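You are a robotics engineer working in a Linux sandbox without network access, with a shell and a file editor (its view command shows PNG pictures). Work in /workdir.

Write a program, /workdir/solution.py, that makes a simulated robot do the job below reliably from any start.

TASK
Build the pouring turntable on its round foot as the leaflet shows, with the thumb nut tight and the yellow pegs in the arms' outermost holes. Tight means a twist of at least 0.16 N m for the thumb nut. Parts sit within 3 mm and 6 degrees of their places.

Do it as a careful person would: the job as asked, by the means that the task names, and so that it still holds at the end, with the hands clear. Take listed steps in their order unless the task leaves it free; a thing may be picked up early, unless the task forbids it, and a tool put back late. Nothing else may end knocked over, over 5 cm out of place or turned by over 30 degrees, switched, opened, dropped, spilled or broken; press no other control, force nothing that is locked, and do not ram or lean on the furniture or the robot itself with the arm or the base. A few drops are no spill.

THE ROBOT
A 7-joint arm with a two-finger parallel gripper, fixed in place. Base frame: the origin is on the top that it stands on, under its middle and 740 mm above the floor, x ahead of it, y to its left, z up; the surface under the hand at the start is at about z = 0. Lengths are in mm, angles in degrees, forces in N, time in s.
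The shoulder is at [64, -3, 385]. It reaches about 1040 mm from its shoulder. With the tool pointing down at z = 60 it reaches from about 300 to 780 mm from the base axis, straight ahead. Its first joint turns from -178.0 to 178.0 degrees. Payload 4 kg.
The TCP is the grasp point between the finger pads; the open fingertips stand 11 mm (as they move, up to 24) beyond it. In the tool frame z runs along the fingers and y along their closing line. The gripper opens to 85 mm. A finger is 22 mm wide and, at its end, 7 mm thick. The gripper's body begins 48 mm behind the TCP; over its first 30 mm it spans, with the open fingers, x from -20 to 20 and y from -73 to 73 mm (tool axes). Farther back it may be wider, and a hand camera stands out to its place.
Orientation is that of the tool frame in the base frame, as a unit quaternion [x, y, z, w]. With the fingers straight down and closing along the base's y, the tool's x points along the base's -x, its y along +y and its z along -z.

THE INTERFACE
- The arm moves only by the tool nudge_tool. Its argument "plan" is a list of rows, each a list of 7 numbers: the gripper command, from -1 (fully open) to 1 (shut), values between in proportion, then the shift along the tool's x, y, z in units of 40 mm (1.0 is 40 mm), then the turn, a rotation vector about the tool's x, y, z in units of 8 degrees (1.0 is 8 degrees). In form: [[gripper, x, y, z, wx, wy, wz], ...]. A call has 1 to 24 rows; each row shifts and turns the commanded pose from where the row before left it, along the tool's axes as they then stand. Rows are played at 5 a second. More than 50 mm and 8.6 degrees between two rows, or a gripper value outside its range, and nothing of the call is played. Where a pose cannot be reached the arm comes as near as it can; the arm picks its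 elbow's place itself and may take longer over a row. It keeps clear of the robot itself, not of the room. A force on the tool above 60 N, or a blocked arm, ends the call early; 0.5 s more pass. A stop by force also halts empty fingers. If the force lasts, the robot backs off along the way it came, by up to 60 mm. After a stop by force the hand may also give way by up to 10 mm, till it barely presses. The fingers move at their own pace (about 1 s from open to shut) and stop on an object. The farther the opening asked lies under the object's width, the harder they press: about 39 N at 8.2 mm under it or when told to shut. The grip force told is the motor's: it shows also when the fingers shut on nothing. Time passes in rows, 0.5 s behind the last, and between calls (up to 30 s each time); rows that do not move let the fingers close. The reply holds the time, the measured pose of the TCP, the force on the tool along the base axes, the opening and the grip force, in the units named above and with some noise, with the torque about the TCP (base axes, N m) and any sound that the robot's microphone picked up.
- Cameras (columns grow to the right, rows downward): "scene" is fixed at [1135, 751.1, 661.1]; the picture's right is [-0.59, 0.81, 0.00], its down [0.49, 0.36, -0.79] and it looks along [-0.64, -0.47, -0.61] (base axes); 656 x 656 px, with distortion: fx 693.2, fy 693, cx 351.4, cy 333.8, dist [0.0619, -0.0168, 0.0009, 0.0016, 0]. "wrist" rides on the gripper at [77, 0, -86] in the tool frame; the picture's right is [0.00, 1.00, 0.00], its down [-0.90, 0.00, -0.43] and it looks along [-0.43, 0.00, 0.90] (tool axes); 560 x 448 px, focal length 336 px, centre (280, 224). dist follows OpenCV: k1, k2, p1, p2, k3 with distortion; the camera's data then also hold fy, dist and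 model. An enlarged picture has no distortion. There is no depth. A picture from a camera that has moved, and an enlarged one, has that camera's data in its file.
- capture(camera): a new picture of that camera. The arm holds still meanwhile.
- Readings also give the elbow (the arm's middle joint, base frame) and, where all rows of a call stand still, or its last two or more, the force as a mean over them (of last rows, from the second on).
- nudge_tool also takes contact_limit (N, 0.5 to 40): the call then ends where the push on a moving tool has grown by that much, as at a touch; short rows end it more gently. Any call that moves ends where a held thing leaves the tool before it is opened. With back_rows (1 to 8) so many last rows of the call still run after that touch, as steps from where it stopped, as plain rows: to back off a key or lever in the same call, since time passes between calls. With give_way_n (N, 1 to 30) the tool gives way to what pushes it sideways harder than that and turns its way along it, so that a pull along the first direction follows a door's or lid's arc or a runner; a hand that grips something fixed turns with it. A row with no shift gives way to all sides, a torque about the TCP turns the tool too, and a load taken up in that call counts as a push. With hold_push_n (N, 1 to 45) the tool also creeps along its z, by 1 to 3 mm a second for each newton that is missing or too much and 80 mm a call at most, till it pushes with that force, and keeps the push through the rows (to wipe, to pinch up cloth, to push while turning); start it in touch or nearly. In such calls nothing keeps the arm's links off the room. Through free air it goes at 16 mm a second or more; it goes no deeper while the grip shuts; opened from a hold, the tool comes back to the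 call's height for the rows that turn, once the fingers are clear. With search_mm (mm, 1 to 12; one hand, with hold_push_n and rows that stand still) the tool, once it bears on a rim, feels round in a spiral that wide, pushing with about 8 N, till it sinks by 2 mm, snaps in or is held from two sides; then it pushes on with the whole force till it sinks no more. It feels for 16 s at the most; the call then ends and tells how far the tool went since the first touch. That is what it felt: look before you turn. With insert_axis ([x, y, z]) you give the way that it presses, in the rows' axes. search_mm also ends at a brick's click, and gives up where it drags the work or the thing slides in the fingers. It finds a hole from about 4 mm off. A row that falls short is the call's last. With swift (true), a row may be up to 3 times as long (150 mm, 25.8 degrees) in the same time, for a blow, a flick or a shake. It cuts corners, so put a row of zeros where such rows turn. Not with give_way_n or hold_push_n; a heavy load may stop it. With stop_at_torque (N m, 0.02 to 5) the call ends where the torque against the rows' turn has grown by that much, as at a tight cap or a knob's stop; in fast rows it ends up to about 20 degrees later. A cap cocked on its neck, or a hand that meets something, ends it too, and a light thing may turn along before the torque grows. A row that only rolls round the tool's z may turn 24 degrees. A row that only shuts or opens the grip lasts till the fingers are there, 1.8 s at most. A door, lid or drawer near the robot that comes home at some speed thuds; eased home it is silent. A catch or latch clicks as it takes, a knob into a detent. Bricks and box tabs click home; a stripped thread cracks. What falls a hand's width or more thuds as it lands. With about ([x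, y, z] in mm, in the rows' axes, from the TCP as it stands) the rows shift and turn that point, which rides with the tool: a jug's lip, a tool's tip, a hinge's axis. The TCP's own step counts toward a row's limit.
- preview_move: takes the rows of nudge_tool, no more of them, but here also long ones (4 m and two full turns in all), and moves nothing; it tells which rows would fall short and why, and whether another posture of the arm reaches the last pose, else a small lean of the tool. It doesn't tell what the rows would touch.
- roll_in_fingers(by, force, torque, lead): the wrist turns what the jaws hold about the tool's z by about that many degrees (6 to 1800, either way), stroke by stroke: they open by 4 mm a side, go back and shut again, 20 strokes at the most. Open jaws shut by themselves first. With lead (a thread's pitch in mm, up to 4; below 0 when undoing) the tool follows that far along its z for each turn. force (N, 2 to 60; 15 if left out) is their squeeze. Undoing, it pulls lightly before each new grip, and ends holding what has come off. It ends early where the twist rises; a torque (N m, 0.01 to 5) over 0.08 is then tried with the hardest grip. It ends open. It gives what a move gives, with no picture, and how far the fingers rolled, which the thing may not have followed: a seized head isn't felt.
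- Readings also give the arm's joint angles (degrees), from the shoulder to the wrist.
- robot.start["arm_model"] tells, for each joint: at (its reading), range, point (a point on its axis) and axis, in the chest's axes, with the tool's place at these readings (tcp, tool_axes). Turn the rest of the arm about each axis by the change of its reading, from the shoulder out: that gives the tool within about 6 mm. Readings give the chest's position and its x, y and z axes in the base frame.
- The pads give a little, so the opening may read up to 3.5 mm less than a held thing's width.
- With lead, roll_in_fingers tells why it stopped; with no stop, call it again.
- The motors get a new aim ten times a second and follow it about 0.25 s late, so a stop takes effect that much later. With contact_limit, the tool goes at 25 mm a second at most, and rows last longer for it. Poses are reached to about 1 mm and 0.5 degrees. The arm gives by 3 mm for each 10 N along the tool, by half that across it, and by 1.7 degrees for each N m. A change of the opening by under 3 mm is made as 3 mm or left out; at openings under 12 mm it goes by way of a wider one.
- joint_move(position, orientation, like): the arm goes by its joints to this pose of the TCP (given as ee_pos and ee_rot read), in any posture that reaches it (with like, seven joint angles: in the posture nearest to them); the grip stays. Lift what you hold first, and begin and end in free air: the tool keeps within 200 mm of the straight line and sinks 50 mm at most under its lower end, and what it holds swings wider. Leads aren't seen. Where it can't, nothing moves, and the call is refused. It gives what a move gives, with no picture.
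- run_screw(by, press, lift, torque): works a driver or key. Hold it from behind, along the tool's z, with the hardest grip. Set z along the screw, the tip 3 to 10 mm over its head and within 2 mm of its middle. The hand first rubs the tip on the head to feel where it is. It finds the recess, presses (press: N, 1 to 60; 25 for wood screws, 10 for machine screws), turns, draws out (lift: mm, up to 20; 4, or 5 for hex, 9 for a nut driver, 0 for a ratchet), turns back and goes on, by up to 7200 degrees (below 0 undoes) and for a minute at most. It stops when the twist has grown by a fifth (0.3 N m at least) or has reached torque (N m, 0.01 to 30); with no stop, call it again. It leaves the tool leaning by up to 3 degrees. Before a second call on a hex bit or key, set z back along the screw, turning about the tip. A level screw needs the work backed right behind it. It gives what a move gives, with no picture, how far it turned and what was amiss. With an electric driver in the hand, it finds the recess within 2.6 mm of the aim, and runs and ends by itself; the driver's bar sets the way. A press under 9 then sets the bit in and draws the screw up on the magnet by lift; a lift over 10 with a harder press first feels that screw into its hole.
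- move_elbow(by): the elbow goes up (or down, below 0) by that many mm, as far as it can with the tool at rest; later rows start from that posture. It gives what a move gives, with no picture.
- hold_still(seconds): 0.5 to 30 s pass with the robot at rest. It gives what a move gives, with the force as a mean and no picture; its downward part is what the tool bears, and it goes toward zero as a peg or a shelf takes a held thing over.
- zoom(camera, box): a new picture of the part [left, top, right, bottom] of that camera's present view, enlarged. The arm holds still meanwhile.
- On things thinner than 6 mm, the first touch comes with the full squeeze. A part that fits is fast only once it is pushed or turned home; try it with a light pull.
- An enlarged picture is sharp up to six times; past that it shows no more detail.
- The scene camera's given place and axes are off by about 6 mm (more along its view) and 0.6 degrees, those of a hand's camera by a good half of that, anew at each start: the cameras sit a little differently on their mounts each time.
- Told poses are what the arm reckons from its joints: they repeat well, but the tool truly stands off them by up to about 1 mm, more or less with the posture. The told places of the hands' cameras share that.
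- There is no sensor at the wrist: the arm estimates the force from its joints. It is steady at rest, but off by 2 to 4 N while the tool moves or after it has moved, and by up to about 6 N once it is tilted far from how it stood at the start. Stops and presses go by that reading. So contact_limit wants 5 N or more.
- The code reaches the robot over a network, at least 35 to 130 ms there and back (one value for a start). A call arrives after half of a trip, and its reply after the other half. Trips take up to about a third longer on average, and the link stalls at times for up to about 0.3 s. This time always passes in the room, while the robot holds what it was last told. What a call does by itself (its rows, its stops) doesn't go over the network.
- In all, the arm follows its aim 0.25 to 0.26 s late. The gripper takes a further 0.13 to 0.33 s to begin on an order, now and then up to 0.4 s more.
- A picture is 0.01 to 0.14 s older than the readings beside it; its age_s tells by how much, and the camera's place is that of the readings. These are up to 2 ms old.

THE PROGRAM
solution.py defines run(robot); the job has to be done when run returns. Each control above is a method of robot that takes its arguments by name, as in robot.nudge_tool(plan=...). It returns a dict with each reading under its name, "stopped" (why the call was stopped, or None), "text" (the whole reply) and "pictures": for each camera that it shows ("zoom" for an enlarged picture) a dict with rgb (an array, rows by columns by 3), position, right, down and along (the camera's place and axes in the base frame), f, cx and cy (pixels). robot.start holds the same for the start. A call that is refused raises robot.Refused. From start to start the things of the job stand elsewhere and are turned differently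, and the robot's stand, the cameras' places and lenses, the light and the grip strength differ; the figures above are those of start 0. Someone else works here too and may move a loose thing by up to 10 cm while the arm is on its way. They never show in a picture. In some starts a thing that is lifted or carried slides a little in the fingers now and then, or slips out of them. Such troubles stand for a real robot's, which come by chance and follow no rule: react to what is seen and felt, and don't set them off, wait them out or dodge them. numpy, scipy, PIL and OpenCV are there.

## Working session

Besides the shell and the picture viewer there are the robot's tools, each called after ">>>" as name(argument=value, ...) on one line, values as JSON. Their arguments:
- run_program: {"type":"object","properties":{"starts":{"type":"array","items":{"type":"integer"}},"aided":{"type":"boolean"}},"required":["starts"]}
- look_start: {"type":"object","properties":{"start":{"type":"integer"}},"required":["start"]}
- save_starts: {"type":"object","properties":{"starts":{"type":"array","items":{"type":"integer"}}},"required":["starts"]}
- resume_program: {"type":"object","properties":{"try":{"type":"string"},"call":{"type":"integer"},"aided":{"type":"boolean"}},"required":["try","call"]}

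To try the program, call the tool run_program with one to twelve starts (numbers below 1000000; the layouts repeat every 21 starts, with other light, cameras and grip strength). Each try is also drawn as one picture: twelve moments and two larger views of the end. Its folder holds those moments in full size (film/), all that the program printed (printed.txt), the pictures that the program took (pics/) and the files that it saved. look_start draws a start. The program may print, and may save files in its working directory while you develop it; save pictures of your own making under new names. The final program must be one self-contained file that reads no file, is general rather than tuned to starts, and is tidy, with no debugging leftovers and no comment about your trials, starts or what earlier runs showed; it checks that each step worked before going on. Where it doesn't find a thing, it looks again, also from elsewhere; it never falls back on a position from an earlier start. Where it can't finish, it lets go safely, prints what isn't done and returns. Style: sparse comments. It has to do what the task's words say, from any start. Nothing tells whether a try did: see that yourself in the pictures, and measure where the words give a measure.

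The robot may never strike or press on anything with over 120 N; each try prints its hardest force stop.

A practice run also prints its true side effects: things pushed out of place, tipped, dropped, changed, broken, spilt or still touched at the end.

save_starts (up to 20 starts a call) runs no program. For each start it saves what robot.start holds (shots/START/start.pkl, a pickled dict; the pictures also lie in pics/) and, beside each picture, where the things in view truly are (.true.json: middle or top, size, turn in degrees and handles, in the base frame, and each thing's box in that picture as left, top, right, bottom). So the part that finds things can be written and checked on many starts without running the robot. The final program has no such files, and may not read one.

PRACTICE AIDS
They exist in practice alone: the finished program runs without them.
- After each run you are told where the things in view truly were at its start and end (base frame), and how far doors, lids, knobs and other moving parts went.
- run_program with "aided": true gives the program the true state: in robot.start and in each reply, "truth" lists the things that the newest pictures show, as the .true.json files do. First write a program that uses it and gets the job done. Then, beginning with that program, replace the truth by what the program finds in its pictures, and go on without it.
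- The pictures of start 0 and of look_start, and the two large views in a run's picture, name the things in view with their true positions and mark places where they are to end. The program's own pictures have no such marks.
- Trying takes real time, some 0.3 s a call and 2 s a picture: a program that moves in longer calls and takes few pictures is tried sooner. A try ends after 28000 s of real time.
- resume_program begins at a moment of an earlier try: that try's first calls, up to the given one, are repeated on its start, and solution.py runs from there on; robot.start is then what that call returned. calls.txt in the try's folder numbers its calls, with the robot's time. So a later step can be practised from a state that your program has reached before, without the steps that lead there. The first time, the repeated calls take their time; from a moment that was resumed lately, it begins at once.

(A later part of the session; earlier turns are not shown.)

>>> run_program(starts=[0,1,2,3,4,5,6,7], aided=true)

```text
start 0: the program ran to its end; ended at 1541 s after 577 calls; force stops 0; side effects: none; picture: runs/033_start0/film.png
truly, at the start (base frame, mm): turntable foot middle [437.0, 211.0, 52.0], turned 170.0 degrees; brass spacer middle [273.0, 385.0, 15.0], turned 171.0 degrees; thrust bearing middle [262.0, 316.0, 15.0], turned 171.0 degrees; turntable hub middle [248.0, 227.0, 27.0], turned -169.0 degrees; drip guard middle [121.0, 251.0, 16.0], turned -179.0 degrees; short turntable arm middle [774.0, 273.0, 15.0], turned -74.0 degrees; long turntable arm middle [851.0, 295.0, 15.0], turned -74.0 degrees; steel washer middle [188.0, 403.0, 19.0], turned 171.0 degrees; canvas peg middle [658.0, 334.0, 34.0], turned -164.0 degrees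; canvas peg middle [674.0, 277.0, 34.0], turned -164.0 degrees; canvas peg middle [690.0, 219.0, 34.0], turned -164.0 degrees; canvas peg middle [707.0, 161.0, 34.0], turned -164.0 degrees; thumb nut middle [103.0, 401.0, 16.0], turned 171.0 degrees; parts board middle [174.0, 299.0, 9.0], turned 171.0 degrees
truly, at the end (base frame, mm): turntable foot middle [437.0, 211.0, 52.0], turned 170.0 degrees; turntable hub middle [437.0, 211.0, 69.0], turned -105.0 degrees; drip guard middle [436.0, 211.0, 68.0], turned 165.0 degrees; short turntable arm middle [437.0, 211.0, 81.0], turned 76.0 degrees; long turntable arm middle [565.0, 187.0, 55.0], turned 161.0 degrees; steel washer middle [188.0, 403.0, 19.0], turned 171.0 degrees; canvas peg middle [658.0, 334.0, 34.0], turned -164.0 degrees; canvas peg middle [674.0, 277.0, 34.0], turned -164.0 degrees; canvas peg middle [690.0, 219.0, 34.0], turned -164.0 degrees; canvas peg middle [707.0, 161.0, 34.0], turned -164.0 degrees; thumb nut middle [103.0, 401.0, 16.0], turned 171.0 degrees; parts board middle [764.0, 270.0, 12.0], turned -164.0 degrees; turntable leaflet middle [389.0, -65.0, 133.0], turned -175.0 degrees; parts board middle [174.0, 299.0, 9.0], turned 171.0 degrees
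thrust bearing: the hand did not get there (stopped in row 4: the held thing left the tool; the commanded pose is now the measured one)
long arm: the long arm was not found
long arm: the long arm was not found
long arm: the long arm was not found
DROPTEST [('short arm', True), ('short arm', True), ('short arm', True), ('long arm', False)]

start 1: the program ran to its end; ended at 893 s after 390 calls; force stops 0; side effects: none; picture: runs/033_start1/film.png
truly, at the start (base frame, mm): turntable foot middle [451.0, 271.0, 52.0], turned -155.0 degrees; brass spacer middle [198.0, 422.0, 15.0], turned -178.0 degrees; thrust bearing middle [200.0, 352.0, 15.0], turned -178.0 degrees; turntable hub middle [204.0, 262.0, 27.0], turned -158.0 degrees; drip guard middle [74.0, 262.0, 16.0], turned -168.0 degrees; short turntable arm middle [741.0, 255.0, 15.0], turned -89.0 degrees; long turntable arm middle [821.0, 257.0, 15.0], turned -89.0 degrees; steel washer middle [110.0, 423.0, 19.0], turned -178.0 degrees; canvas peg middle [644.0, 342.0, 34.0], turned -179.0 degrees; canvas peg middle [645.0, 282.0, 34.0], turned -179.0 degrees; canvas peg middle [647.0, 222.0, 34.0], turned -179.0 degrees; canvas peg middle [648.0, 162.0, 34.0], turned -179.0 degrees; thumb nut middle [28.0, 405.0, 16.0], turned -178.0 degrees; parts board middle [117.0, 319.0, 9.0], turned -178.0 degrees
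truly, at the end (base frame, mm): turntable foot middle [451.0, 271.0, 52.0], turned -155.0 degrees; brass spacer middle [451.0, 271.0, 34.0], turned 169.0 degrees; thrust bearing middle [451.0, 271.0, 46.0], turned 161.0 degrees; turntable hub middle [451.0, 270.0, 69.0], turned -11.0 degrees; drip guard middle [74.0, 262.0, 16.0], turned -168.0 degrees; short turntable arm middle [741.0, 255.0, 15.0], turned -89.0 degrees; long turntable arm middle [821.0, 257.0, 15.0], turned -89.0 degrees; steel washer middle [110.0, 424.0, 19.0], turned -178.0 degrees; canvas peg middle [644.0, 342.0, 34.0], turned -179.0 degrees; canvas peg middle [645.0, 282.0, 34.0], turned -179.0 degrees; canvas peg middle [647.0, 222.0, 34.0], turned -179.0 degrees; canvas peg middle [648.0, 162.0, 34.0], turned -179.0 degrees; thumb nut middle [28.0, 405.0, 16.0], turned -178.0 degrees; parts board middle [731.0, 255.0, 12.0], turned -179.0 degrees; turntable leaflet middle [414.0, -43.0, 133.0], turned -179.0 degrees; parts board middle [117.0, 319.0, 9.0], turned -178.0 degrees
DROPTEST [('hub', True), ('hub', True), ('hub', True), ('hub', True), ('hub', True)]

start 2: the program ran to its end; ended at 2179 s after 1003 calls; force stops 0; side effects: sp peg on the floor; picture: runs/033_start2/film.png
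truly, at the start (base frame, mm): turntable foot middle [410.0, 261.0, 52.0], turned 151.0 degrees; brass spacer middle [229.0, 405.0, 15.0], turned 173.0 degrees; thrust bearing middle [221.0, 336.0, 15.0], turned 173.0 degrees; turntable hub middle [210.0, 246.0, 27.0], turned -167.0 degrees; drip guard middle [81.0, 267.0, 16.0], turned -177.0 degrees; short turntable arm middle [749.0, 250.0, 15.0], turned -83.0 degrees; long turntable arm middle [828.0, 260.0, 15.0], turned -83.0 degrees; steel washer middle [143.0, 421.0, 19.0], turned 173.0 degrees; canvas peg middle [643.0, 328.0, 34.0], turned -173.0 degrees; canvas peg middle [651.0, 269.0, 34.0], turned -173.0 degrees; canvas peg middle [658.0, 209.0, 34.0], turned -173.0 degrees; canvas peg middle [665.0, 150.0, 34.0], turned -173.0 degrees; thumb nut middle [59.0, 416.0, 16.0], turned 173.0 degrees; turntable leaflet middle [466.0, -66.0, 133.0], turned 174.0 degrees; parts board middle [739.0, 249.0, 12.0], turned -173.0 degrees
truly, at the end (base frame, mm): turntable foot middle [410.0, 261.0, 52.0], turned 151.0 degrees; drip guard middle [409.0, 260.0, 68.0], turned -165.0 degrees; short turntable arm middle [409.0, 261.0, 81.0], turned -74.0 degrees; long turntable arm middle [409.0, 261.0, 81.0], turned -164.0 degrees; steel washer middle [409.0, 261.0, 89.0], turned -179.0 degrees; canvas peg middle [412.0, 289.0, 96.0], turned -60.0 degrees; canvas peg middle [385.0, 344.0, 98.0], turned -154.0 degrees; canvas peg middle [432.0, 178.0, 98.0], turned -142.0 degrees; thumb nut middle [410.0, 261.0, 99.0], turned 160.0 degrees; parts board middle [133.0, 316.0, 9.0], turned 173.0 degrees; parts board middle [739.0, 249.0, 12.0], turned -173.0 degrees; turntable leaflet middle [466.0, -66.0, 133.0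], turned 174.0 degrees
thumb nut: the thumb nut is not where it was seen
peg: the hand did not get there (stopped in row 4: the force on the tool changed by as much as was asked; the commanded pose now lies on the row's line, as far along as the tool got)
peg: the peg was not found
peg: the fingers missed the peg
peg: the arms are not where they were
DROPTEST [('peg', True), ('peg', True), ('peg', True), ('peg', True), ('peg', True), ('peg', True), ('peg', True)]

start 3: the program ran to its end; ended at 1296 s after 587 calls; force stops 0; side effects: sp peg on the floor; sp peg on the floor; picture: runs/033_start3/film.png
truly, at the start (base frame, mm): turntable foot middle [479.0, 218.0, 52.0], turned -157.0 degrees; brass spacer middle [260.0, 389.0, 15.0], turned 171.0 degrees; thrust bearing middle [250.0, 320.0, 15.0], turned 171.0 degrees; turntable hub middle [236.0, 231.0, 27.0], turned -169.0 degrees; drip guard middle [108.0, 256.0, 16.0], turned -179.0 degrees; short turntable arm middle [776.0, 323.0, 15.0], turned -85.0 degrees; long turntable arm middle [856.0, 329.0, 15.0], turned -85.0 degrees; steel washer middle [175.0, 408.0, 19.0], turned 171.0 degrees; canvas peg middle [674.0, 404.0, 34.0], turned -175.0 degrees; canvas peg middle [679.0, 344.0, 34.0], turned -175.0 degrees; canvas peg middle [684.0, 285.0, 34.0], turned -175.0 degrees; canvas peg middle [689.0, 225.0, 34.0], turned -175.0 degrees; thumb nut middle [91.0, 405.0, 16.0], turned 171.0 degrees; parts board middle [161.0, 303.0, 9.0], turned 171.0 degrees
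truly, at the end (base frame, mm): turntable foot middle [479.0, 218.0, 52.0], turned -157.0 degrees; drip guard middle [478.0, 218.0, 68.0], turned 161.0 degrees; short turntable arm middle [478.0, 218.0, 81.0], turned -109.0 degrees; long turntable arm middle [479.0, 218.0, 81.0], turned 161.0 degrees; steel washer middle [479.0, 218.0, 89.0], turned 139.0 degrees; canvas peg middle [507.0, 300.0, 98.0], turned 40.0 degrees; canvas peg middle [450.0, 137.0, 98.0], turned -175.0 degrees; thumb nut middle [479.0, 218.0, 99.0], turned 145.0 degrees; parts board middle [767.0, 322.0, 12.0], turned -175.0 degrees; turntable leaflet middle [445.0, -60.0, 133.0], turned 177.0 degrees; parts board middle [162.0, 303.0, 9.0], turned 171.0 degrees
peg: the hand did not get there (out of reach)
DROPTEST [('peg', True), ('peg', True), ('peg', True), ('peg', True), ('peg', True), ('peg', True), ('peg', True)]

start 4: the program ran to its end; ended at 2346 s after 1085 calls; force stops 0; side effects: none; picture: runs/033_start4/film.png
truly, at the start (base frame, mm): turntable foot middle [401.0, 225.0, 52.0], turned 174.0 degrees; brass spacer middle [226.0, 415.0, 15.0], turned -180.0 degrees; thrust bearing middle [226.0, 345.0, 15.0], turned -180.0 degrees; turntable hub middle [227.0, 255.0, 27.0], turned -160.0 degrees; drip guard middle [97.0, 260.0, 16.0], turned -170.0 degrees; short turntable arm middle [747.0, 258.0, 15.0], turned -95.0 degrees; long turntable arm middle [827.0, 251.0, 15.0], turned -95.0 degrees; steel washer middle [139.0, 420.0, 19.0], turned -180.0 degrees; canvas peg middle [661.0, 355.0, 34.0], turned 175.0 degrees; canvas peg middle [655.0, 296.0, 34.0], turned 175.0 degrees; canvas peg middle [650.0, 236.0, 34.0], turned 175.0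 degrees; canvas peg middle [645.0, 176.0, 34.0], turned 175.0 degrees; thumb nut middle [56.0, 405.0, 16.0], turned -180.0 degrees; turntable leaflet middle [459.0, -76.0, 133.0], turned 177.0 degrees
truly, at the end (base frame, mm): turntable foot middle [401.0, 225.0, 52.0], turned 174.0 degrees; drip guard middle [401.0, 225.0, 68.0], turned 180.0 degrees; short turntable arm middle [401.0, 225.0, 81.0], turned -88.0 degrees; long turntable arm middle [401.0, 225.0, 81.0], turned -179.0 degrees; steel washer middle [401.0, 225.0, 89.0], turned 160.0 degrees; canvas peg middle [289.0, 222.0, 98.0], turned 133.0 degrees; canvas peg middle [85.0, 78.0, 9.0], turned 39.0 degrees; canvas peg middle [397.0, 311.0, 98.0], turned -154.0 degrees; canvas peg middle [404.0, 138.0, 98.0], turned -164.0 degrees; thumb nut middle [401.0, 225.0, 99.0], turned 161.0 degrees; parts board middle [141.0, 315.0, 9.0], turned -180.0 degrees; turntable leaflet middle [459.0, -76.0, 133.0], turned 177.0 degrees
peg: the fingers missed the peg
peg: the fingers missed the peg
peg: the fingers missed the peg
peg: the fingers missed the peg
peg: the hand did not get there (out of reach)
peg: the fingers missed the peg
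peg: the fingers missed the peg
peg: the fingers missed the peg
peg: the peg was not found
DROPTEST [('peg', True), ('peg', True), ('peg', True), ('peg', True), ('peg', True), ('peg', True), ('peg', True)]

start 5: the program ran to its end; ended at 629 s after 375 calls; force stops 0; side effects: sp knob is still touched; picture: runs/033_start5/film.png
truly, at the start (base frame, mm): turntable foot middle [424.0, 251.0, 52.0], turned -175.0 degrees; brass spacer middle [222.0, 406.0, 15.0], turned 173.0 degrees; thrust bearing middle [214.0, 336.0, 15.0], turned 173.0 degrees; turntable hub middle [203.0, 247.0, 27.0], turned -167.0 degrees; drip guard middle [75.0, 267.0, 16.0], turned -177.0 degrees; short turntable arm middle [743.0, 288.0, 15.0], turned -87.0 degrees; long turntable arm middle [823.0, 292.0, 15.0], turned -87.0 degrees; steel washer middle [136.0, 421.0, 19.0], turned 173.0 degrees; canvas peg middle [644.0, 373.0, 34.0], turned -177.0 degrees; canvas peg middle [647.0, 313.0, 34.0], turned -177.0 degrees; canvas peg middle [650.0, 253.0, 34.0], turned -177.0 degrees; canvas peg middle [654.0, 193.0, 34.0], turned -177.0 degrees; thumb nut middle [52.0, 416.0, 16.0], turned 173.0 degrees; parts board middle [126.0, 316.0, 9.0], turned 173.0 degrees
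truly, at the end (base frame, mm): turntable foot middle [418.0, 247.0, 52.0], turned -175.0 degrees; turntable hub middle [418.0, 247.0, 69.0], turned 169.0 degrees; drip guard middle [418.0, 247.0, 68.0], turned 169.0 degrees; short turntable arm middle [418.0, 247.0, 81.0], turned 79.0 degrees; long turntable arm middle [418.0, 247.0, 81.0], turned 169.0 degrees; steel washer middle [418.0, 247.0, 89.0], turned -110.0 degrees; canvas peg middle [644.0, 373.0, 34.0], turned -177.0 degrees; canvas peg middle [647.0, 313.0, 34.0], turned -177.0 degrees; canvas peg middle [650.0, 253.0, 34.0], turned -177.0 degrees; canvas peg middle [654.0, 193.0, 34.0], turned -177.0 degrees; thumb nut middle [424.0, 252.0, 155.0], turned -162.0 degrees; turntable leaflet middle [393.0, -34.0, 133.0], turned 178.0 degrees; parts board middle [734.0, 287.0, 12.0], turned -177.0 degrees; parts board middle [126.0, 316.0, 9.0], turned 173.0 degrees
short arm: the hand did not get there (stopped in row 4: the held thing left the tool; the commanded pose is now the measured one)
DROPTEST [('steel washer', True), ('steel washer', True), ('steel washer', True), ('thumb nut', True), ('thumb nut', True), ('thumb nut', True), ('thumb nut', True)]

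start 6: the program ran to its end; ended at 1986 s after 1004 calls; force stops 0; side effects: none; picture: runs/033_start6/film.png
truly, at the start (base frame, mm): turntable foot middle [468.0, 261.0, 52.0], turned -170.0 degrees; brass spacer middle [286.0, 398.0, 15.0], turned 172.0 degrees; thrust bearing middle [276.0, 329.0, 15.0], turned 172.0 degrees; turntable hub middle [263.0, 240.0, 27.0], turned -168.0 degrees; drip guard middle [135.0, 263.0, 16.0], turned -178.0 degrees; short turntable arm middle [783.0, 284.0, 15.0], turned -88.0 degrees; long turntable arm middle [863.0, 287.0, 15.0], turned -88.0 degrees; steel washer middle [200.0, 415.0, 19.0], turned 172.0 degrees; canvas peg middle [684.0, 370.0, 34.0], turned -178.0 degrees; canvas peg middle [687.0, 310.0, 34.0], turned -178.0 degrees; canvas peg middle [689.0, 250.0, 34.0], turned -178.0 degrees; canvas peg middle [692.0, 190.0, 34.0], turned -178.0 degrees; thumb nut middle [116.0, 412.0, 16.0], turned 172.0 degrees; parts board middle [187.0, 311.0, 9.0], turned 172.0 degrees
truly, at the end (base frame, mm): turntable foot middle [468.0, 261.0, 52.0], turned -170.0 degrees; turntable hub middle [468.0, 261.0, 69.0], turned -127.0 degrees; drip guard middle [469.0, 261.0, 68.0], turned 143.0 degrees; short turntable arm middle [469.0, 261.0, 81.0], turned -127.0 degrees; long turntable arm middle [468.0, 261.0, 81.0], turned 143.0 degrees; steel washer middle [426.0, 251.0, 66.0], turned -161.0 degrees; canvas peg middle [684.0, 370.0, 34.0], turned -178.0 degrees; canvas peg middle [687.0, 310.0, 34.0], turned -178.0 degrees; canvas peg middle [689.0, 250.0, 34.0], turned -178.0 degrees; canvas peg middle [692.0, 190.0, 34.0], turned -178.0 degrees; thumb nut middle [116.0, 412.0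, 16.0], turned 172.0 degrees; parts board middle [187.0, 311.0, 9.0], turned 172.0 degrees; turntable leaflet middle [412.0, -29.0, 133.0], turned -178.0 degrees; parts board middle [773.0, 283.0, 12.0], turned -178.0 degrees
ommanded pose now lies on the row's line, as far along as the tool got)
steel washer: the steel washer is not where it was seen
steel washer: the hand did not get there (out of reach)
steel washer: the steel washer is not where it was seen
steel washer: the hand did not get there (stopped in row 3: the force on the tool changed by as much as was asked; the commanded pose now lies on the row's line, as far along as the tool got)
steel washer: the hand did not get there (stopped in row 3: the force on the tool changed by as much as was asked; the commanded pose now lies on the row's line, as far along as the tool got)
steel washer: the hand did not get there (stopped in row 3: the force on the tool changed by as much as was asked; the commanded pose now lies on the row's line, as far along as the tool got)
steel washer: the steel washer is not where it was seen
steel washer: the hand did not get there (stopped in row 11: the force on the tool changed by as much as was asked; the commanded pose now lies on the row's line, as far along as the tool got)
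steel washer: the hand did not get there (stopped in row 2: the force on the tool changed by as much as was asked; the commanded pose now lies on the row's line, as far along as the tool got)
steel washer: the hand did not get there (stopped in row 2: the force on the tool changed by as much as was asked; the commanded pose now lies on the row's line, as far along as the tool got)
steel washer: the hand did not get there (stopped in row 3: the force on the tool changed by as much as was asked; the commanded pose now lies on the row's line, as far along as the tool got)
steel washer: the hand did not get there (out of reach)
steel washer: the steel washer is not where it was seen
steel washer: the steel washer is not where it was seen
steel washer: the steel washer is not where it was seen
steel washer: the hand did not get there (stopped in row 3: the force on the tool changed by as much as was asked; the commanded pose now lies on the row's line, as far along as the tool got)
steel washer: the steel washer is not where it was seen
steel washer: the steel washer is not where it was seen
steel washer: the hand did not get there (stopped in row 3: the force on the tool changed by as much as was asked; the commanded pose now lies on the row's line, as far along as the tool got)
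steel washer: the steel washer is not where it was seen
DROPTEST [('steel washer', True), ('steel washer', True), ('steel washer', False)]

start 7: the program ran to its end; ended at 594 s after 355 calls; force stops 0; side effects: none; picture: runs/033_start7/film.png
truly, at the start (base frame, mm): turntable foot middle [420.0, 227.0, 52.0], turned -167.0 degrees; brass spacer middle [244.0, 424.0, 15.0], turned 177.0 degrees; thrust bearing middle [240.0, 354.0, 15.0], turned 177.0 degrees; turntable hub middle [235.0, 264.0, 27.0], turned -163.0 degrees; drip guard middle [105.0, 276.0, 16.0], turned -173.0 degrees; short turntable arm middle [765.0, 260.0, 15.0], turned -97.0 degrees; long turntable arm middle [844.0, 250.0, 15.0], turned -97.0 degrees; steel washer middle [157.0, 433.0, 19.0], turned 177.0 degrees; canvas peg middle [681.0, 361.0, 34.0], turned 173.0 degrees; canvas peg middle [674.0, 301.0, 34.0], turned 173.0 degrees; canvas peg middle [667.0, 242.0, 34.0], turned 173.0 degrees; canvas peg middle [659.0, 182.0, 34.0], turned 173.0 degrees; thumb nut middle [74.0, 423.0, 16.0], turned 177.0 degrees; turntable leaflet middle [443.0, -47.0, 133.0], turned -175.0 degrees; parts board middle [755.0, 261.0, 12.0], turned 173.0 degrees
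truly, at the end (base frame, mm): turntable foot middle [420.0, 227.0, 52.0], turned -167.0 degrees; brass spacer middle [420.0, 227.0, 34.0], turned 59.0 degrees; thrust bearing middle [420.0, 227.0, 46.0], turned -119.0 degrees; turntable hub middle [235.0, 264.0, 27.0], turned -163.0 degrees; drip guard middle [105.0, 276.0, 16.0], turned -173.0 degrees; short turntable arm middle [765.0, 260.0, 15.0], turned -97.0 degrees; long turntable arm middle [844.0, 250.0, 15.0], turned -97.0 degrees; steel washer middle [157.0, 433.0, 19.0], turned 177.0 degrees; canvas peg middle [681.0, 361.0, 34.0], turned 173.0 degrees; canvas peg middle [674.0, 301.0, 34.0], turned 173.0 degrees; canvas peg middle [667.0, 242.0, 34.0], turned 173.0 degrees; canvas peg middle [659.0, 182.0, 34.0], turned 173.0 degrees; thumb nut middle [74.0, 423.0, 16.0], turned 177.0 degrees; turntable leaflet middle [443.0, -47.0, 133.0], turned -175.0 degrees; parts board middle [153.0, 328.0, 9.0], turned 177.0 degrees; parts board middle [755.0, 261.0, 12.0], turned 173.0 degrees
thrust bearing: the thrust bearing is not where it was seen
thrust bearing: the thrust bearing did not go down
thrust bearing: the thrust bearing did not go down
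thrust bearing: the thrust bearing did not go down
thrust bearing: the thrust bearing did not go down
DROPTEST [('brass spacer', True), ('brass spacer', True), ('brass spacer', True), ('brass spacer', True), ('thrust bearing', True), ('thrust bearing', True), ('thrust bearing', True)]
```

```bash
cd /workdir; cat > dev/dl.sh <<'E'
#!/bin/sh
grep -E '^\*|PRINT' runs/$1/log.txt | sed -e 's/: the force on the tool changed by as much as was asked.*/ FORCE/; s/np.float64//g; s/the hand did not get there//' | grep -A900 -m1 'DROP' | grep -vE '^\* (held|shank|down|placed|any|flat|====|RESULT)' | python3 -c "
import sys,re
for l in sys.stdin:
    m=re.match(r'(\* DROP.*? \d) row.*from (\[.*?\]) axis (\[.*?\]) truth (.*) next (v \d+)',l)
    if m: l=f'{m[1]} from {m[2]} ax {m[3]} ' + str([(list(map(int,t[0])),t[2]) for t in eval(m[4]) if 'peg' not in m[1] or t[2]>5]) + f' {m[5]}\n'
    m=re.match(r'\* fallen .* (v \[.*?\]) (middle.*tilt \d+) .*(score \S+)',l)
    if m: l=f'   fallen {m[1]} {m[2]} {m[3]}\n'
    m=re.match(r'\* picked \D*(\S+) (\[.*?\]) (lean \S+) .* (part .*)',l)
    if m: l=f'   picked {m[1]} {m[2]} {m[3]} {m[4]}\n'
    sys.stdout.write(re.sub(r'(?<=\S) +',' ',l)[:170].rstrip()+'\n')
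" | uniq -c | cut -c5-
E
sh dev/dl.sh 033_start2 | head -70
```

```text
  1 * DROP peg 0 from [407. 332. 141.] ax [409. 261.] [] v 74
  1    picked 18.1 [-0.29 -0.17 0.41] lean 0.0 part [643.1 328.2 56. ] room 7.4 held lean 0
  1 * DROP peg 1 from [407. 331. 175.] ax [409. 261.] [([418, 314, 96], 90), ([388, 360, 9], 90)] v 79
  1    picked 18.1 [ 0.19 0.14 -0.15] lean 0.0 part [650.3 268.8 56. ] room 51.0 held lean 0
  1 * DROP peg 2 from [407. 332. 175.] ax [409. 261.] [([423, 285, 96], 90), ([339, 347, 13], 87), ([382, 354, 9], 90)] v 84
  1    fallen v [87, 88] middle [276.3 309.5 8.1] tilt 88 score 0.64
  1 PRINT peg: (stopped in row 4 FORCE
  1    fallen v [91, 92] middle [276.2 309.1 8.5] tilt 89 score 0.68
  1    picked 17.6 [-1.62 4.95 9.04] lean 33.0 part [266.8 329. 9. ] room 23.1 held lean 56
  1 * set down peg [0.89 0.5 1.78] [230. 405.1 54.4] tilt 1 lean 56
  1    picked 18.1 [-0.23 -0.2 -0.45] lean 0.0 part [228.8 406.5 53. ] room 47.2 held lean 0
  1 * DROP peg 3 from [550. 262. 174.] ax [409. 261.] [([423, 285, 96], 90), ([531, 225, 9], 90), ([382, 354, 9], 90)] v 97
  1    fallen v [100, 101] middle [423.7 284.4 95.8] tilt 98 score 0.44
  1    fallen v [103, 104] middle [424. 286.2 94.2] tilt 85 score 0.38
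  1    fallen v [106, 107] middle [423.4 238.1 26.7] tilt 81 score 0.01
  1    fallen v [112, 113] middle [372. 182.1 -42. ] tilt 92 score 0.0
  1    fallen v [115, 116] middle [390.5 185.6 107.4] tilt 77 score 0.28
  1    fallen v [118, 119] middle [382.9 353.8 8.4] tilt 91 score 0.58
  1    picked 44.0 [-0.06 0.37 0.97] lean 55.0 part [402. 364.6 8.1] room 4.3 held lean 90
  1 * set down peg [-0.32 -0.03 -0.63] [207.1 409.2 17.3] tilt 90 lean 0
  1    fallen v [122, 123] middle [229.6 405.3 18.2] tilt 90 score 0.7
  1    picked 17.6 [0.23 0.26 0.73] lean 55.0 part [208.1 409.9 18.3] room 74.9 held lean 35
  1 * set down peg [ 0.81 0.09 -1.12] [229.8 404.8 51.8] tilt 0 lean 35
  1    picked 18.1 [-0.03 0.23 -0.08] lean 0.0 part [229. 404.2 51.2] room 45.3 held lean 0
  1 * DROP peg 4 from [407. 332. 139.] ax [409. 261.] [([424, 284, 96], 90), ([531, 225, 9], 90), ([354, 543, -711], 25)] v 128
  1    fallen v [131, 132] middle [423.5 283.8 96.3] tilt 93 score 0.44
  1    fallen v [134, 135] middle [424.2 286. 94.3] tilt 84 score 0.38
  1    fallen v [137, 138] middle [417.2 228.7 39.9] tilt 84 score 0.02
  1    fallen v [143, 144] middle [371.6 181.3 -47.9] tilt 39 score 0.0
  1    fallen v [146, 147] middle [423.9 284.2 95.9] tilt 97 score 0.4
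  1    fallen v [149, 150] middle [227.7 110.9 -40. ] tilt 60 score 0.0
  1    fallen v [155, 156] middle [531.6 225.3 8.8] tilt 90 score 0.69
  1    picked 18.1 [-0.35 0.19 -0.09] lean 33.0 part [511.9 235.1 8.7] room 11.8 held lean 123
  1 * set down peg [-0.45 0.05 -0.27] [207.4 410.6 17.6] tilt 90 lean 33
  1    fallen v [159, 160] middle [228.8 405.8 17.4] tilt 89 score 0.68
  1    picked 17.6 [0.05 0.06 0.07] lean 55.0 part [207.5 411.3 17.7] room 75.0 held lean 34
  1 * set down peg [0.23 0.29 0.16] [229.2 404.9 53.1] tilt 0 lean 34
  1    picked 18.1 [-0.21 0.47 0.44] lean 0.0 part [227. 405.1 53. ] room 46.8 held lean 0
  1 * DROP peg 5 from [479. 297. 175.] ax [409. 261.] [([424, 284, 96], 90), ([465, 369, 9], 90)] v 165
  1    fallen v [168, 169] middle [460. 348.9 106. ] tilt 33 score 0.0
  1    fallen v [171, 172] middle [465.8 368.2 9.6] tilt 92 score 0.75
  1    picked 18.1 [-0.18 0.13 0.85] lean 22.0 part [484.1 380.4 8.9] room 16.5 held lean 70
  1 * set down peg [ 0.42 -0.41 1.3 ] [207.7 407.7 19.2] tilt 90 lean 20
  1    fallen v [175, 176] middle [229.7 403.7 18.5] tilt 93 score 0.62
  1    picked 17.6 [0.25 0.46 0.83] lean 55.0 part [208.2 408. 17.4] room 73.2 held lean 38
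  1 * set down peg [-0. 0.43 0.63] [229. 405.2 53.5] tilt 0 lean 38
  1    picked 18.1 [0.32 0.37 0.51] lean 0.0 part [229.2 403.7 51.1] room 45.4 held lean 0
  1 * DROP peg 6 from [550. 262. 175.] ax [409. 261.] [([424, 284, 96], 90), ([507, 200, 9], 90)] v 181
  1    fallen v [184, 185] middle [423.8 283.8 96.2] tilt 92 score 0.41
  1    fallen v [187, 188] middle [424.3 285.6 94.7] tilt 86 score 0.39
  1    fallen v [190, 191] middle [416. 226.9 44.7] tilt 85 score 0.02
  1    fallen v [196, 197] middle [423.8 284.4 95.8] tilt 98 score 0.39
  1    fallen v [199, 200] middle [370.2 185.3 -45.9] tilt 68 score 0.0
  1    fallen v [202, 203] middle [402.2 185.9 107.3] tilt 77 score 0.2
  1    fallen v [208, 209] middle [436.1 261.1 105.6] tilt 11 score 0.08
  1    fallen v [211, 212] middle [507.2 198.9 8.8] tilt 90 score 0.55
  1    fallen v [214, 215] middle [463.9 245. 44.5] tilt 46 score 0.0
  1    fallen v [220, 221] middle [507.5 199.2 9. ] tilt 89 score 0.54
  1    fallen v [223, 224] middle [373.9 203.7 78.5] tilt 57 score 0.0
  1    fallen v [226, 227] middle [523.7 138.6 124.8] tilt 96 score 0.0
  1 PRINT peg: the peg was not found
  1    fallen v [232, 233] middle [423.4 283.6 96.3] tilt 94 score 0.42
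  1    fallen v [235, 236] middle [424.4 286.2 94. ] tilt 84 score 0.41
  1    fallen v [238, 239] middle [426.4 237.6 23.3] tilt 62 score 0.01
  1    fallen v [244, 245] middle [371.6 184.1 -46.7] tilt 58 score 0.0
  1    fallen v [247, 248] middle [394.3 186.1 108.2] tilt 75 score 0.25
  1    fallen v [250, 251] middle [422.4 235.5 46.9] tilt 83 score 0.0
  1    fallen v [256, 257] middle [507.3 199.4 8.7] tilt 90 score 0.68
  1    picked 34.3 [ 0.24 -0.12 0.3 ] lean 22.0 part [529.2 198. 8.7] room 6.1 held lean 75
  1 PRINT peg: the fingers missed the peg
```

```bash
cd /workdir; sh dev/dl.sh 033_start4 | head -75
```

```text
  1 * DROP peg 0 from [422. 206. 175.] ax [401. 224.] [([518, 191, 9], 90)] v 71
  1    picked 18.0 [-0.18 -0.33 -0.21] lean 0.0 part [659.9 355.2 56. ] room 99.2 held lean 0
  1 * DROP peg 1 from [422. 206. 175.] ax [401. 224.] [([467, 143, 9], 90), ([518, 191, 9], 90)] v 76
  1    fallen v [79, 80] middle [426.5 297.8 44.6] tilt 45 score 0.0
  1    fallen v [82, 83] middle [415. 310.5 77.8] tilt 6 score 0.21
  1    fallen v [89, 90] middle [387.8 137.7 99.1] tilt 7 score 0.47
  1    fallen v [92, 93] middle [517.3 192.1 10.6] tilt 91 score 0.44
  1    fallen v [95, 96] middle [278.2 67. -49.1] tilt 37 score 0.04
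  1    fallen v [101, 102] middle [515.8 191.1 9.3] tilt 87 score 0.46
  1    fallen v [104, 105] middle [467.1 143.4 10.8] tilt 88 score 0.69
  1    picked 0.0 [3.58 0.53 5.71] lean 33.0 part [488.9 146. 11.7] room 6.6 held lean 65
  1 PRINT peg: the fingers missed the peg
  1    fallen v [108, 109] middle [465.9 150.6 11.1] tilt 91 score 0.79
  1    picked 34.5 [ 0.08 -0.4 -0.03] lean 22.0 part [487.8 153.3 10.6] room 5.9 held lean 76
  1 PRINT peg: the fingers missed the peg
  1    fallen v [112, 113] middle [459.1 150. 10.7] tilt 91 score 0.77
  1 * turned 12.62394090080025 15.674719455242723 [3.0, -0.1, 2.1] [0.06, 0.58, -0.05]
  1    picked 0.0 [ 1.74 -0.56 4.4 ] lean 33.0 part [480.1 152.3 11.6] room 3.7 held lean 69
  1 PRINT peg: the fingers missed the peg
  1    fallen v [121, 122] middle [516.7 191. 11.3] tilt 92 score 0.75
  1    picked 18.0 [-0.7 -0.33 -0.27] lean 33.0 part [537. 182.6 10.6] room 7.1 held lean 59
  1 * set down peg [ 0.23 0.5 -0.31] [226.5 414.7 52.8] tilt 0 lean 59
  1    picked 17.7 [-0.67 -0.44 0.15] lean 0.0 part [229.2 414.3 52.9] room 77.1 held lean 0
  1 * DROP peg 2 from [271. 203. 141.] ax [401. 224.] [([461, 155, 9], 90), ([158, 131, 9], 90)] v 127
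  1    fallen v [130, 131] middle [395.9 284.4 45.9] tilt 85 score 0.0
  1    fallen v [133, 134] middle [394.6 312.1 77.7] tilt 6 score 0.39
  1    fallen v [140, 141] middle [330.9 78. -11.6] tilt 52 score 0.02
  1    fallen v [143, 144] middle [157.6 131.3 11. ] tilt 91 score 0.88
  1    picked 0.0 [0.1 0.03 2.15] lean 44.0 part [177.1 141.3 10.7] room 23.6 held lean 61
  1 PRINT peg: the fingers missed the peg
  1    fallen v [147, 148] middle [154.6 137.6 10.8] tilt 90 score 0.85
  1 PRINT peg: (out of reach)
  1    picked 0.0 [0.52 1.69 6. ] lean 33.0 part [174.1 146.8 9.8] room 5.8 held lean 59
  1 PRINT peg: the fingers missed the peg
  1    fallen v [155, 156] middle [446. 326.1 90.7] tilt 82 score 0.0
  1    fallen v [158, 159] middle [394. 311.4 78.2] tilt 9 score 0.34
  1    fallen v [165, 166] middle [325.4 82. -38.2] tilt 14 score 0.01
  1    fallen v [168, 169] middle [396.4 312.7 99.2] tilt 6 score 0.48
  1    fallen v [171, 172] middle [408.9 149.9 109.3] tilt 81 score 0.28
  1    fallen v [177, 178] middle [404.6 130.6 89.9] tilt 76 score 0.3
  1    fallen v [181, 182] middle [401.7 138.2 79.3] tilt 14 score 0.25
  1    fallen v [187, 188] middle [460.6 155.1 10.9] tilt 91 score 0.82
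  1    picked 0.0 [ 3.86 -1.77 6.01] lean 33.0 part [482.2 159.4 10.4] room 2.5 held lean 68
  1 PRINT peg: the fingers missed the peg
  1    fallen v [191, 192] middle [462. 155.7 10.5] tilt 91 score 0.78
  1    picked 16.5 [ 0.85 -1.4 0.3 ] lean 22.0 part [482.6 163.4 10.1] room 1.8 held lean 91
  1 * set down peg [ 0.27 -0.29 1.58] [204.9 417.9 19.7] tilt 90 lean 1
  1    fallen v [195, 196] middle [226. 414. 19.6] tilt 90 score 0.79
  1    picked 17.7 [-0.13 -0.07 -0.26] lean 55.0 part [204.4 418. 19.5] room 120.2 held lean 35
  1 * set down peg [0.36 0.03 0.36] [226.5 414.1 53.6] tilt 1 lean 35
  1    picked 18.0 [ 0.1 0.06 -0.34] lean 0.0 part [228.8 414.2 52.9] room 77.9 held lean 0
  1 * DROP peg 3 from [309. 201. 175.] ax [401. 224.] [([194, 74, 9], 90), ([156, 134, 9], 90)] v 201
  1    fallen v [204, 205] middle [399.7 291.6 45.2] tilt 92 score 0.0
  1    fallen v [207, 208] middle [255.5 132.7 105. ] tilt 63 score 0.0
  1    fallen v [210, 211] middle [196.3 72.8 9.1] tilt 81 score 0.45
  1    fallen v [216, 217] middle [301.4 65. -43.7] tilt 53 score 0.03
  1    fallen v [219, 220] middle [197.3 73.3 10.2] tilt 81 score 0.44
  1    fallen v [222, 223] middle [155.3 132.4 10.2] tilt 86 score 0.61
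  1    picked 0.0 [0.62 1.45 6.49] lean 33.0 part [176.9 136.8 11.7] room 12.3 held lean 54
  1 PRINT peg: the fingers missed the peg
  1    fallen v [226, 227] middle [155.3 124.5 11.3] tilt 89 score 0.72
  1    picked 18.0 [ 0.45 -0.26 -0.47] lean 33.0 part [177. 121.1 11.8] room 7.2 held lean 56
  1 * set down peg [0.12 0.29 0.25] [226.4 414.6 53.4] tilt 0 lean 56
  1    picked 18.0 [-0.36 0.27 0.05] lean 0.0 part [227.5 414.2 53. ] room 79.5 held lean 0
  1 * DROP peg 4 from [271. 204. 140.] ax [401. 224.] [([194, 74, 9], 90), ([243, 221, 18], 90)] v 232
  1    fallen v [235, 236] middle [242.6 220.5 19.3] tilt 90 score 0.62
  1    picked 44.1 [ 0.03 0.16 -0.02] lean 33.0 part [224.9 207.5 19.4] room 12.0 held lean 90
  1 * set down peg [ 0.57 -0.38 1.33] [205. 417. 19.4] tilt 90 lean 0
  1    fallen v [239, 240] middle [226.3 414.9 19.5] tilt 90 score 0.62
  1    picked 17.7 [-0.08 -0.12 -0.02] lean 55.0 part [248.1 412.3 19.3] room 5.7 held lean 35
  1 * set down peg [ 0.04 0.61 -0.53] [226.2 414.8 52.7] tilt 0 lean 35
  1    fallen v [243, 244] middle [226.8 415.9 32.5] tilt 1 score 0.76
  1    picked 18.0 [0.06 0.18 0.22] lean 0.0 part [227.4 414.9 53. ] room 79.7 held lean 0
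  1 * DROP peg 5 from [269. 202. 140.] ax [401. 224.] [([194, 74, 9], 90), ([85, 78, 9], 90)] v 247
  1    fallen v [250, 251] middle [412.3 315.6 41.2] tilt 36 score 0.0
```

```bash
cd /workdir; ls; wc -l dev/a_vision.py dev/b_hand.py dev/c_job.py dev/z_debug.py; cat dev/mk.sh; cat dev/z_debug.py
```

```text
__pycache__
dev
dev_bak1
dev_bak2
dev_bak3
dev_bak4
dev_bak5
pics
runs
shots
solution.py
start0
  617 dev/a_vision.py
  213 dev/b_hand.py
  976 dev/c_job.py
   88 dev/z_debug.py
 1894 total
cd /workdir; cat dev/a_vision.py dev/b_hand.py dev/c_job.py > solution.py; [ "$1" = final ] || cat dev/z_debug.py >> solution.py; python3 -m py_compile solution.py; date


# ---- debug hooks
import pickle as _pk, time as _time
from PIL import Image as _Im
np.set_printoptions(suppress=True, linewidth=220, precision=2)
_n = [0]
_log = open('log.txt', 'a')
_t0 = _time.time()
def _w(*a):
    _log.write(' '.join(str(x) for x in a) + '\n'); _log.flush()
def note(*a):
    _w('*', *a)
_print = print
def print(*a):
    _w('PRINT', *a); _print(*a)
_fit, _scan, _look, _read = View.fit, View.scan, Hand.look, Hand.read
def _look2(self, *a, **k):
    v = _look(self, *a, **k); _n[0] += 1; v.n = _n[0]; v.k = 0
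    _pk.dump(dict(picture=dict(rgb=v.rgb.astype(np.uint8), f=v.f, cx=v.centre[0] + .5, cy=v.centre[1] + .5), camera=v.camera, tool=v.tool, opening=self.opening, truth=self.reply.get('truth')), open(f'v{v.n:03d}.pkl', 'wb'))
    _w(f'  [v{v.n} t={self.reply["t"]} real={_time.time() - _t0:.0f} off={self.offsets[-1]} noise={v.noise:.3f} light={v.light:.0f}]')
    return v
def _fit2(self, shape, T, *a, **k):
    m = _fit(self, shape, T, *a, **k)
    if k.get('others'): return m
    _w(f'    fit v{self.n} {shape.name}: {m.pose[:3,3]} yaw {yaw_of(m.pose):.1f} tilt {tilt_of(m.pose):.1f} score {m.score:.2f} {np.array(m.shares)}')
    if m.score < getattr(self, 'drawn', -1) - .1: return m
    self.drawn = m.score
    im = self.rgb.astype(np.uint8); eye = apply(inv(m.pose), self.camera[:3, 3])
    for o in shape.edges or shape.outlines:
        for u in self.project(apply(m.pose, o(eye)[0])):
            if 0 <= u[0] < im.shape[1] - 1 and 0 <= u[1] < im.shape[0] - 1: cv2.circle(im, (int(round(u[0])), int(round(u[1]))), 1, (255, 0, 255), -1)
    cv2.putText(im, f'v{self.n} {shape.name} {m.score:.2f}', (5, 22), 0, .8, (0, 255, 0), 2)
    _Im.fromarray(im).save(f'o{self.n:03d}.jpg', quality=85)
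    return m
def _scan2(self, shape, *a, **k):
    ms = _scan(self, shape, *a, **k)
    _w(f'    scan v{self.n} {shape.name}:', ' '.join(f'{m.pose[:3,3].round(0)}@{yaw_of(m.pose):.0f}={m.score:.2f}' for m in ms))
    return ms
def _read2(self, reply):
    r = _read(self, reply)
    extra = [l for l in reply['text'].split('\n') if not l.startswith(('t:', 'ee_', 'ft_', 'torque', 'gripper_', 'joint', 'elbow', 'chest', 'mean force'))]
    _w('  >> t', reply['t'], reply['ee_pos'], f'yaw {yaw_of(self.pose):.0f} F', reply['ft_force'], 'w', reply['gripper_width'], 'j', [int(j) for j in self.joints], ('!! ' + str([e[:170] for e in extra])) if extra else '')
    return r
View.fit, View.scan, Hand.look, Hand.read = _fit2, _scan2, _look2, _read2
_SH = {s.name: s for s in STACK + (PEG, FOOT)}
_install = Builder.install
def _install2(self, shape):
    d = {k: v for k, v in self.__dict__.items() if k not in ('robot', 'hand', 'close_view', 'put_by')}
    for k in ('views', 'first_views'): d[k] = [dict(picture=dict(rgb=v.rgb.astype(np.uint8), f=v.f, cx=v.centre[0] + .5, cy=v.centre[1] + .5), tool=v.tool, n=v.n) for v in d[k]]
    for k in ('origins', 'placed'): d[k] = {s.name: T for s, T in d[k].items()}
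    h = {k: v for k, v in self.hand.__dict__.items() if k not in ('robot', 'reply')}
    name = f'state_{len(self.placed) + self.pegs_in}.pkl'
    _pk.dump((d, h, self.hand.reply['t']), open(name, 'wb'))
    _w('* ==== install', shape.name, name, 't', self.hand.reply['t'])
    return _install(self, shape)
Builder.install = _install2
_run = run
def run(robot):
    if robot.start['t'] < 1 and 'truth' in robot.start:
        g = globals(); g.update(robot=robot); exec(open('/workdir/dev/drops.py').read(), g)
        b = Builder(robot); drop_test(b); b.rise(); return
    if robot.start['t'] < 1: return _run(robot)
    path = open('/workdir/dev/resume.txt').read().split()
    d, h, t = _pk.load(open(path[0], 'rb'))
    hand = Hand.__new__(Hand); hand.__dict__.update(h); hand.robot = robot
    robot.start.setdefault('stopped', None); hand.read(robot.start)
    b = Builder.__new__(Builder); b.__dict__.update(d); b.robot = robot; b.hand = hand; b.put_by = None
    for k in ('origins', 'placed'): setattr(b, k, {_SH[n]: T for n, T in d[k].items()})
    for k in ('views', 'first_views'):
        setattr(b, k, [View(v['picture'], v['tool'], hand.mount_error, 85) for v in d[k]])
        for v, w in zip(getattr(b, k), d[k]): v.n = 900 + w['n']
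    todo = (list(STACK) + [PEG] * 4)[len(b.placed) + b.pegs_in:]
    g = globals(); g.update(b=b, hand=hand, todo=todo, robot=robot)
    for f in path[1:]: exec(open(f).read(), g)
    while todo and b.install(todo[0]): del todo[0]
    b.rise(); print('left', [s.name for s in todo])
_lf = locate_fallen
def locate_fallen(views, shape, guess, reach):
    m = _lf(views, shape, guess, reach)
    _pk.dump((shape.name, guess, [v.n for v in views]), open(f'f{views[0].n:03d}.pkl', 'wb'))
    for v in views:
        im = v.rgb.astype(np.uint8)
        for u in v.project(apply(m.pose, shape.solid(apply(inv(m.pose), v.camera[:3, 3]))[0]))[::2]:
            if 0 <= u[0] < im.shape[1] - 1 and 0 <= u[1] < im.shape[0] - 1: im[int(round(u[1])), int(round(u[0]))] = (255, 0, 255)
        cv2.putText(im, f'v{v.n} {shape.name} {m.score:.2f}', (5, 22), 0, .8, (0, 255, 0), 2)
        _Im.fromarray(im).save(f'o{v.n:03d}.jpg', quality=90)
    return m
```

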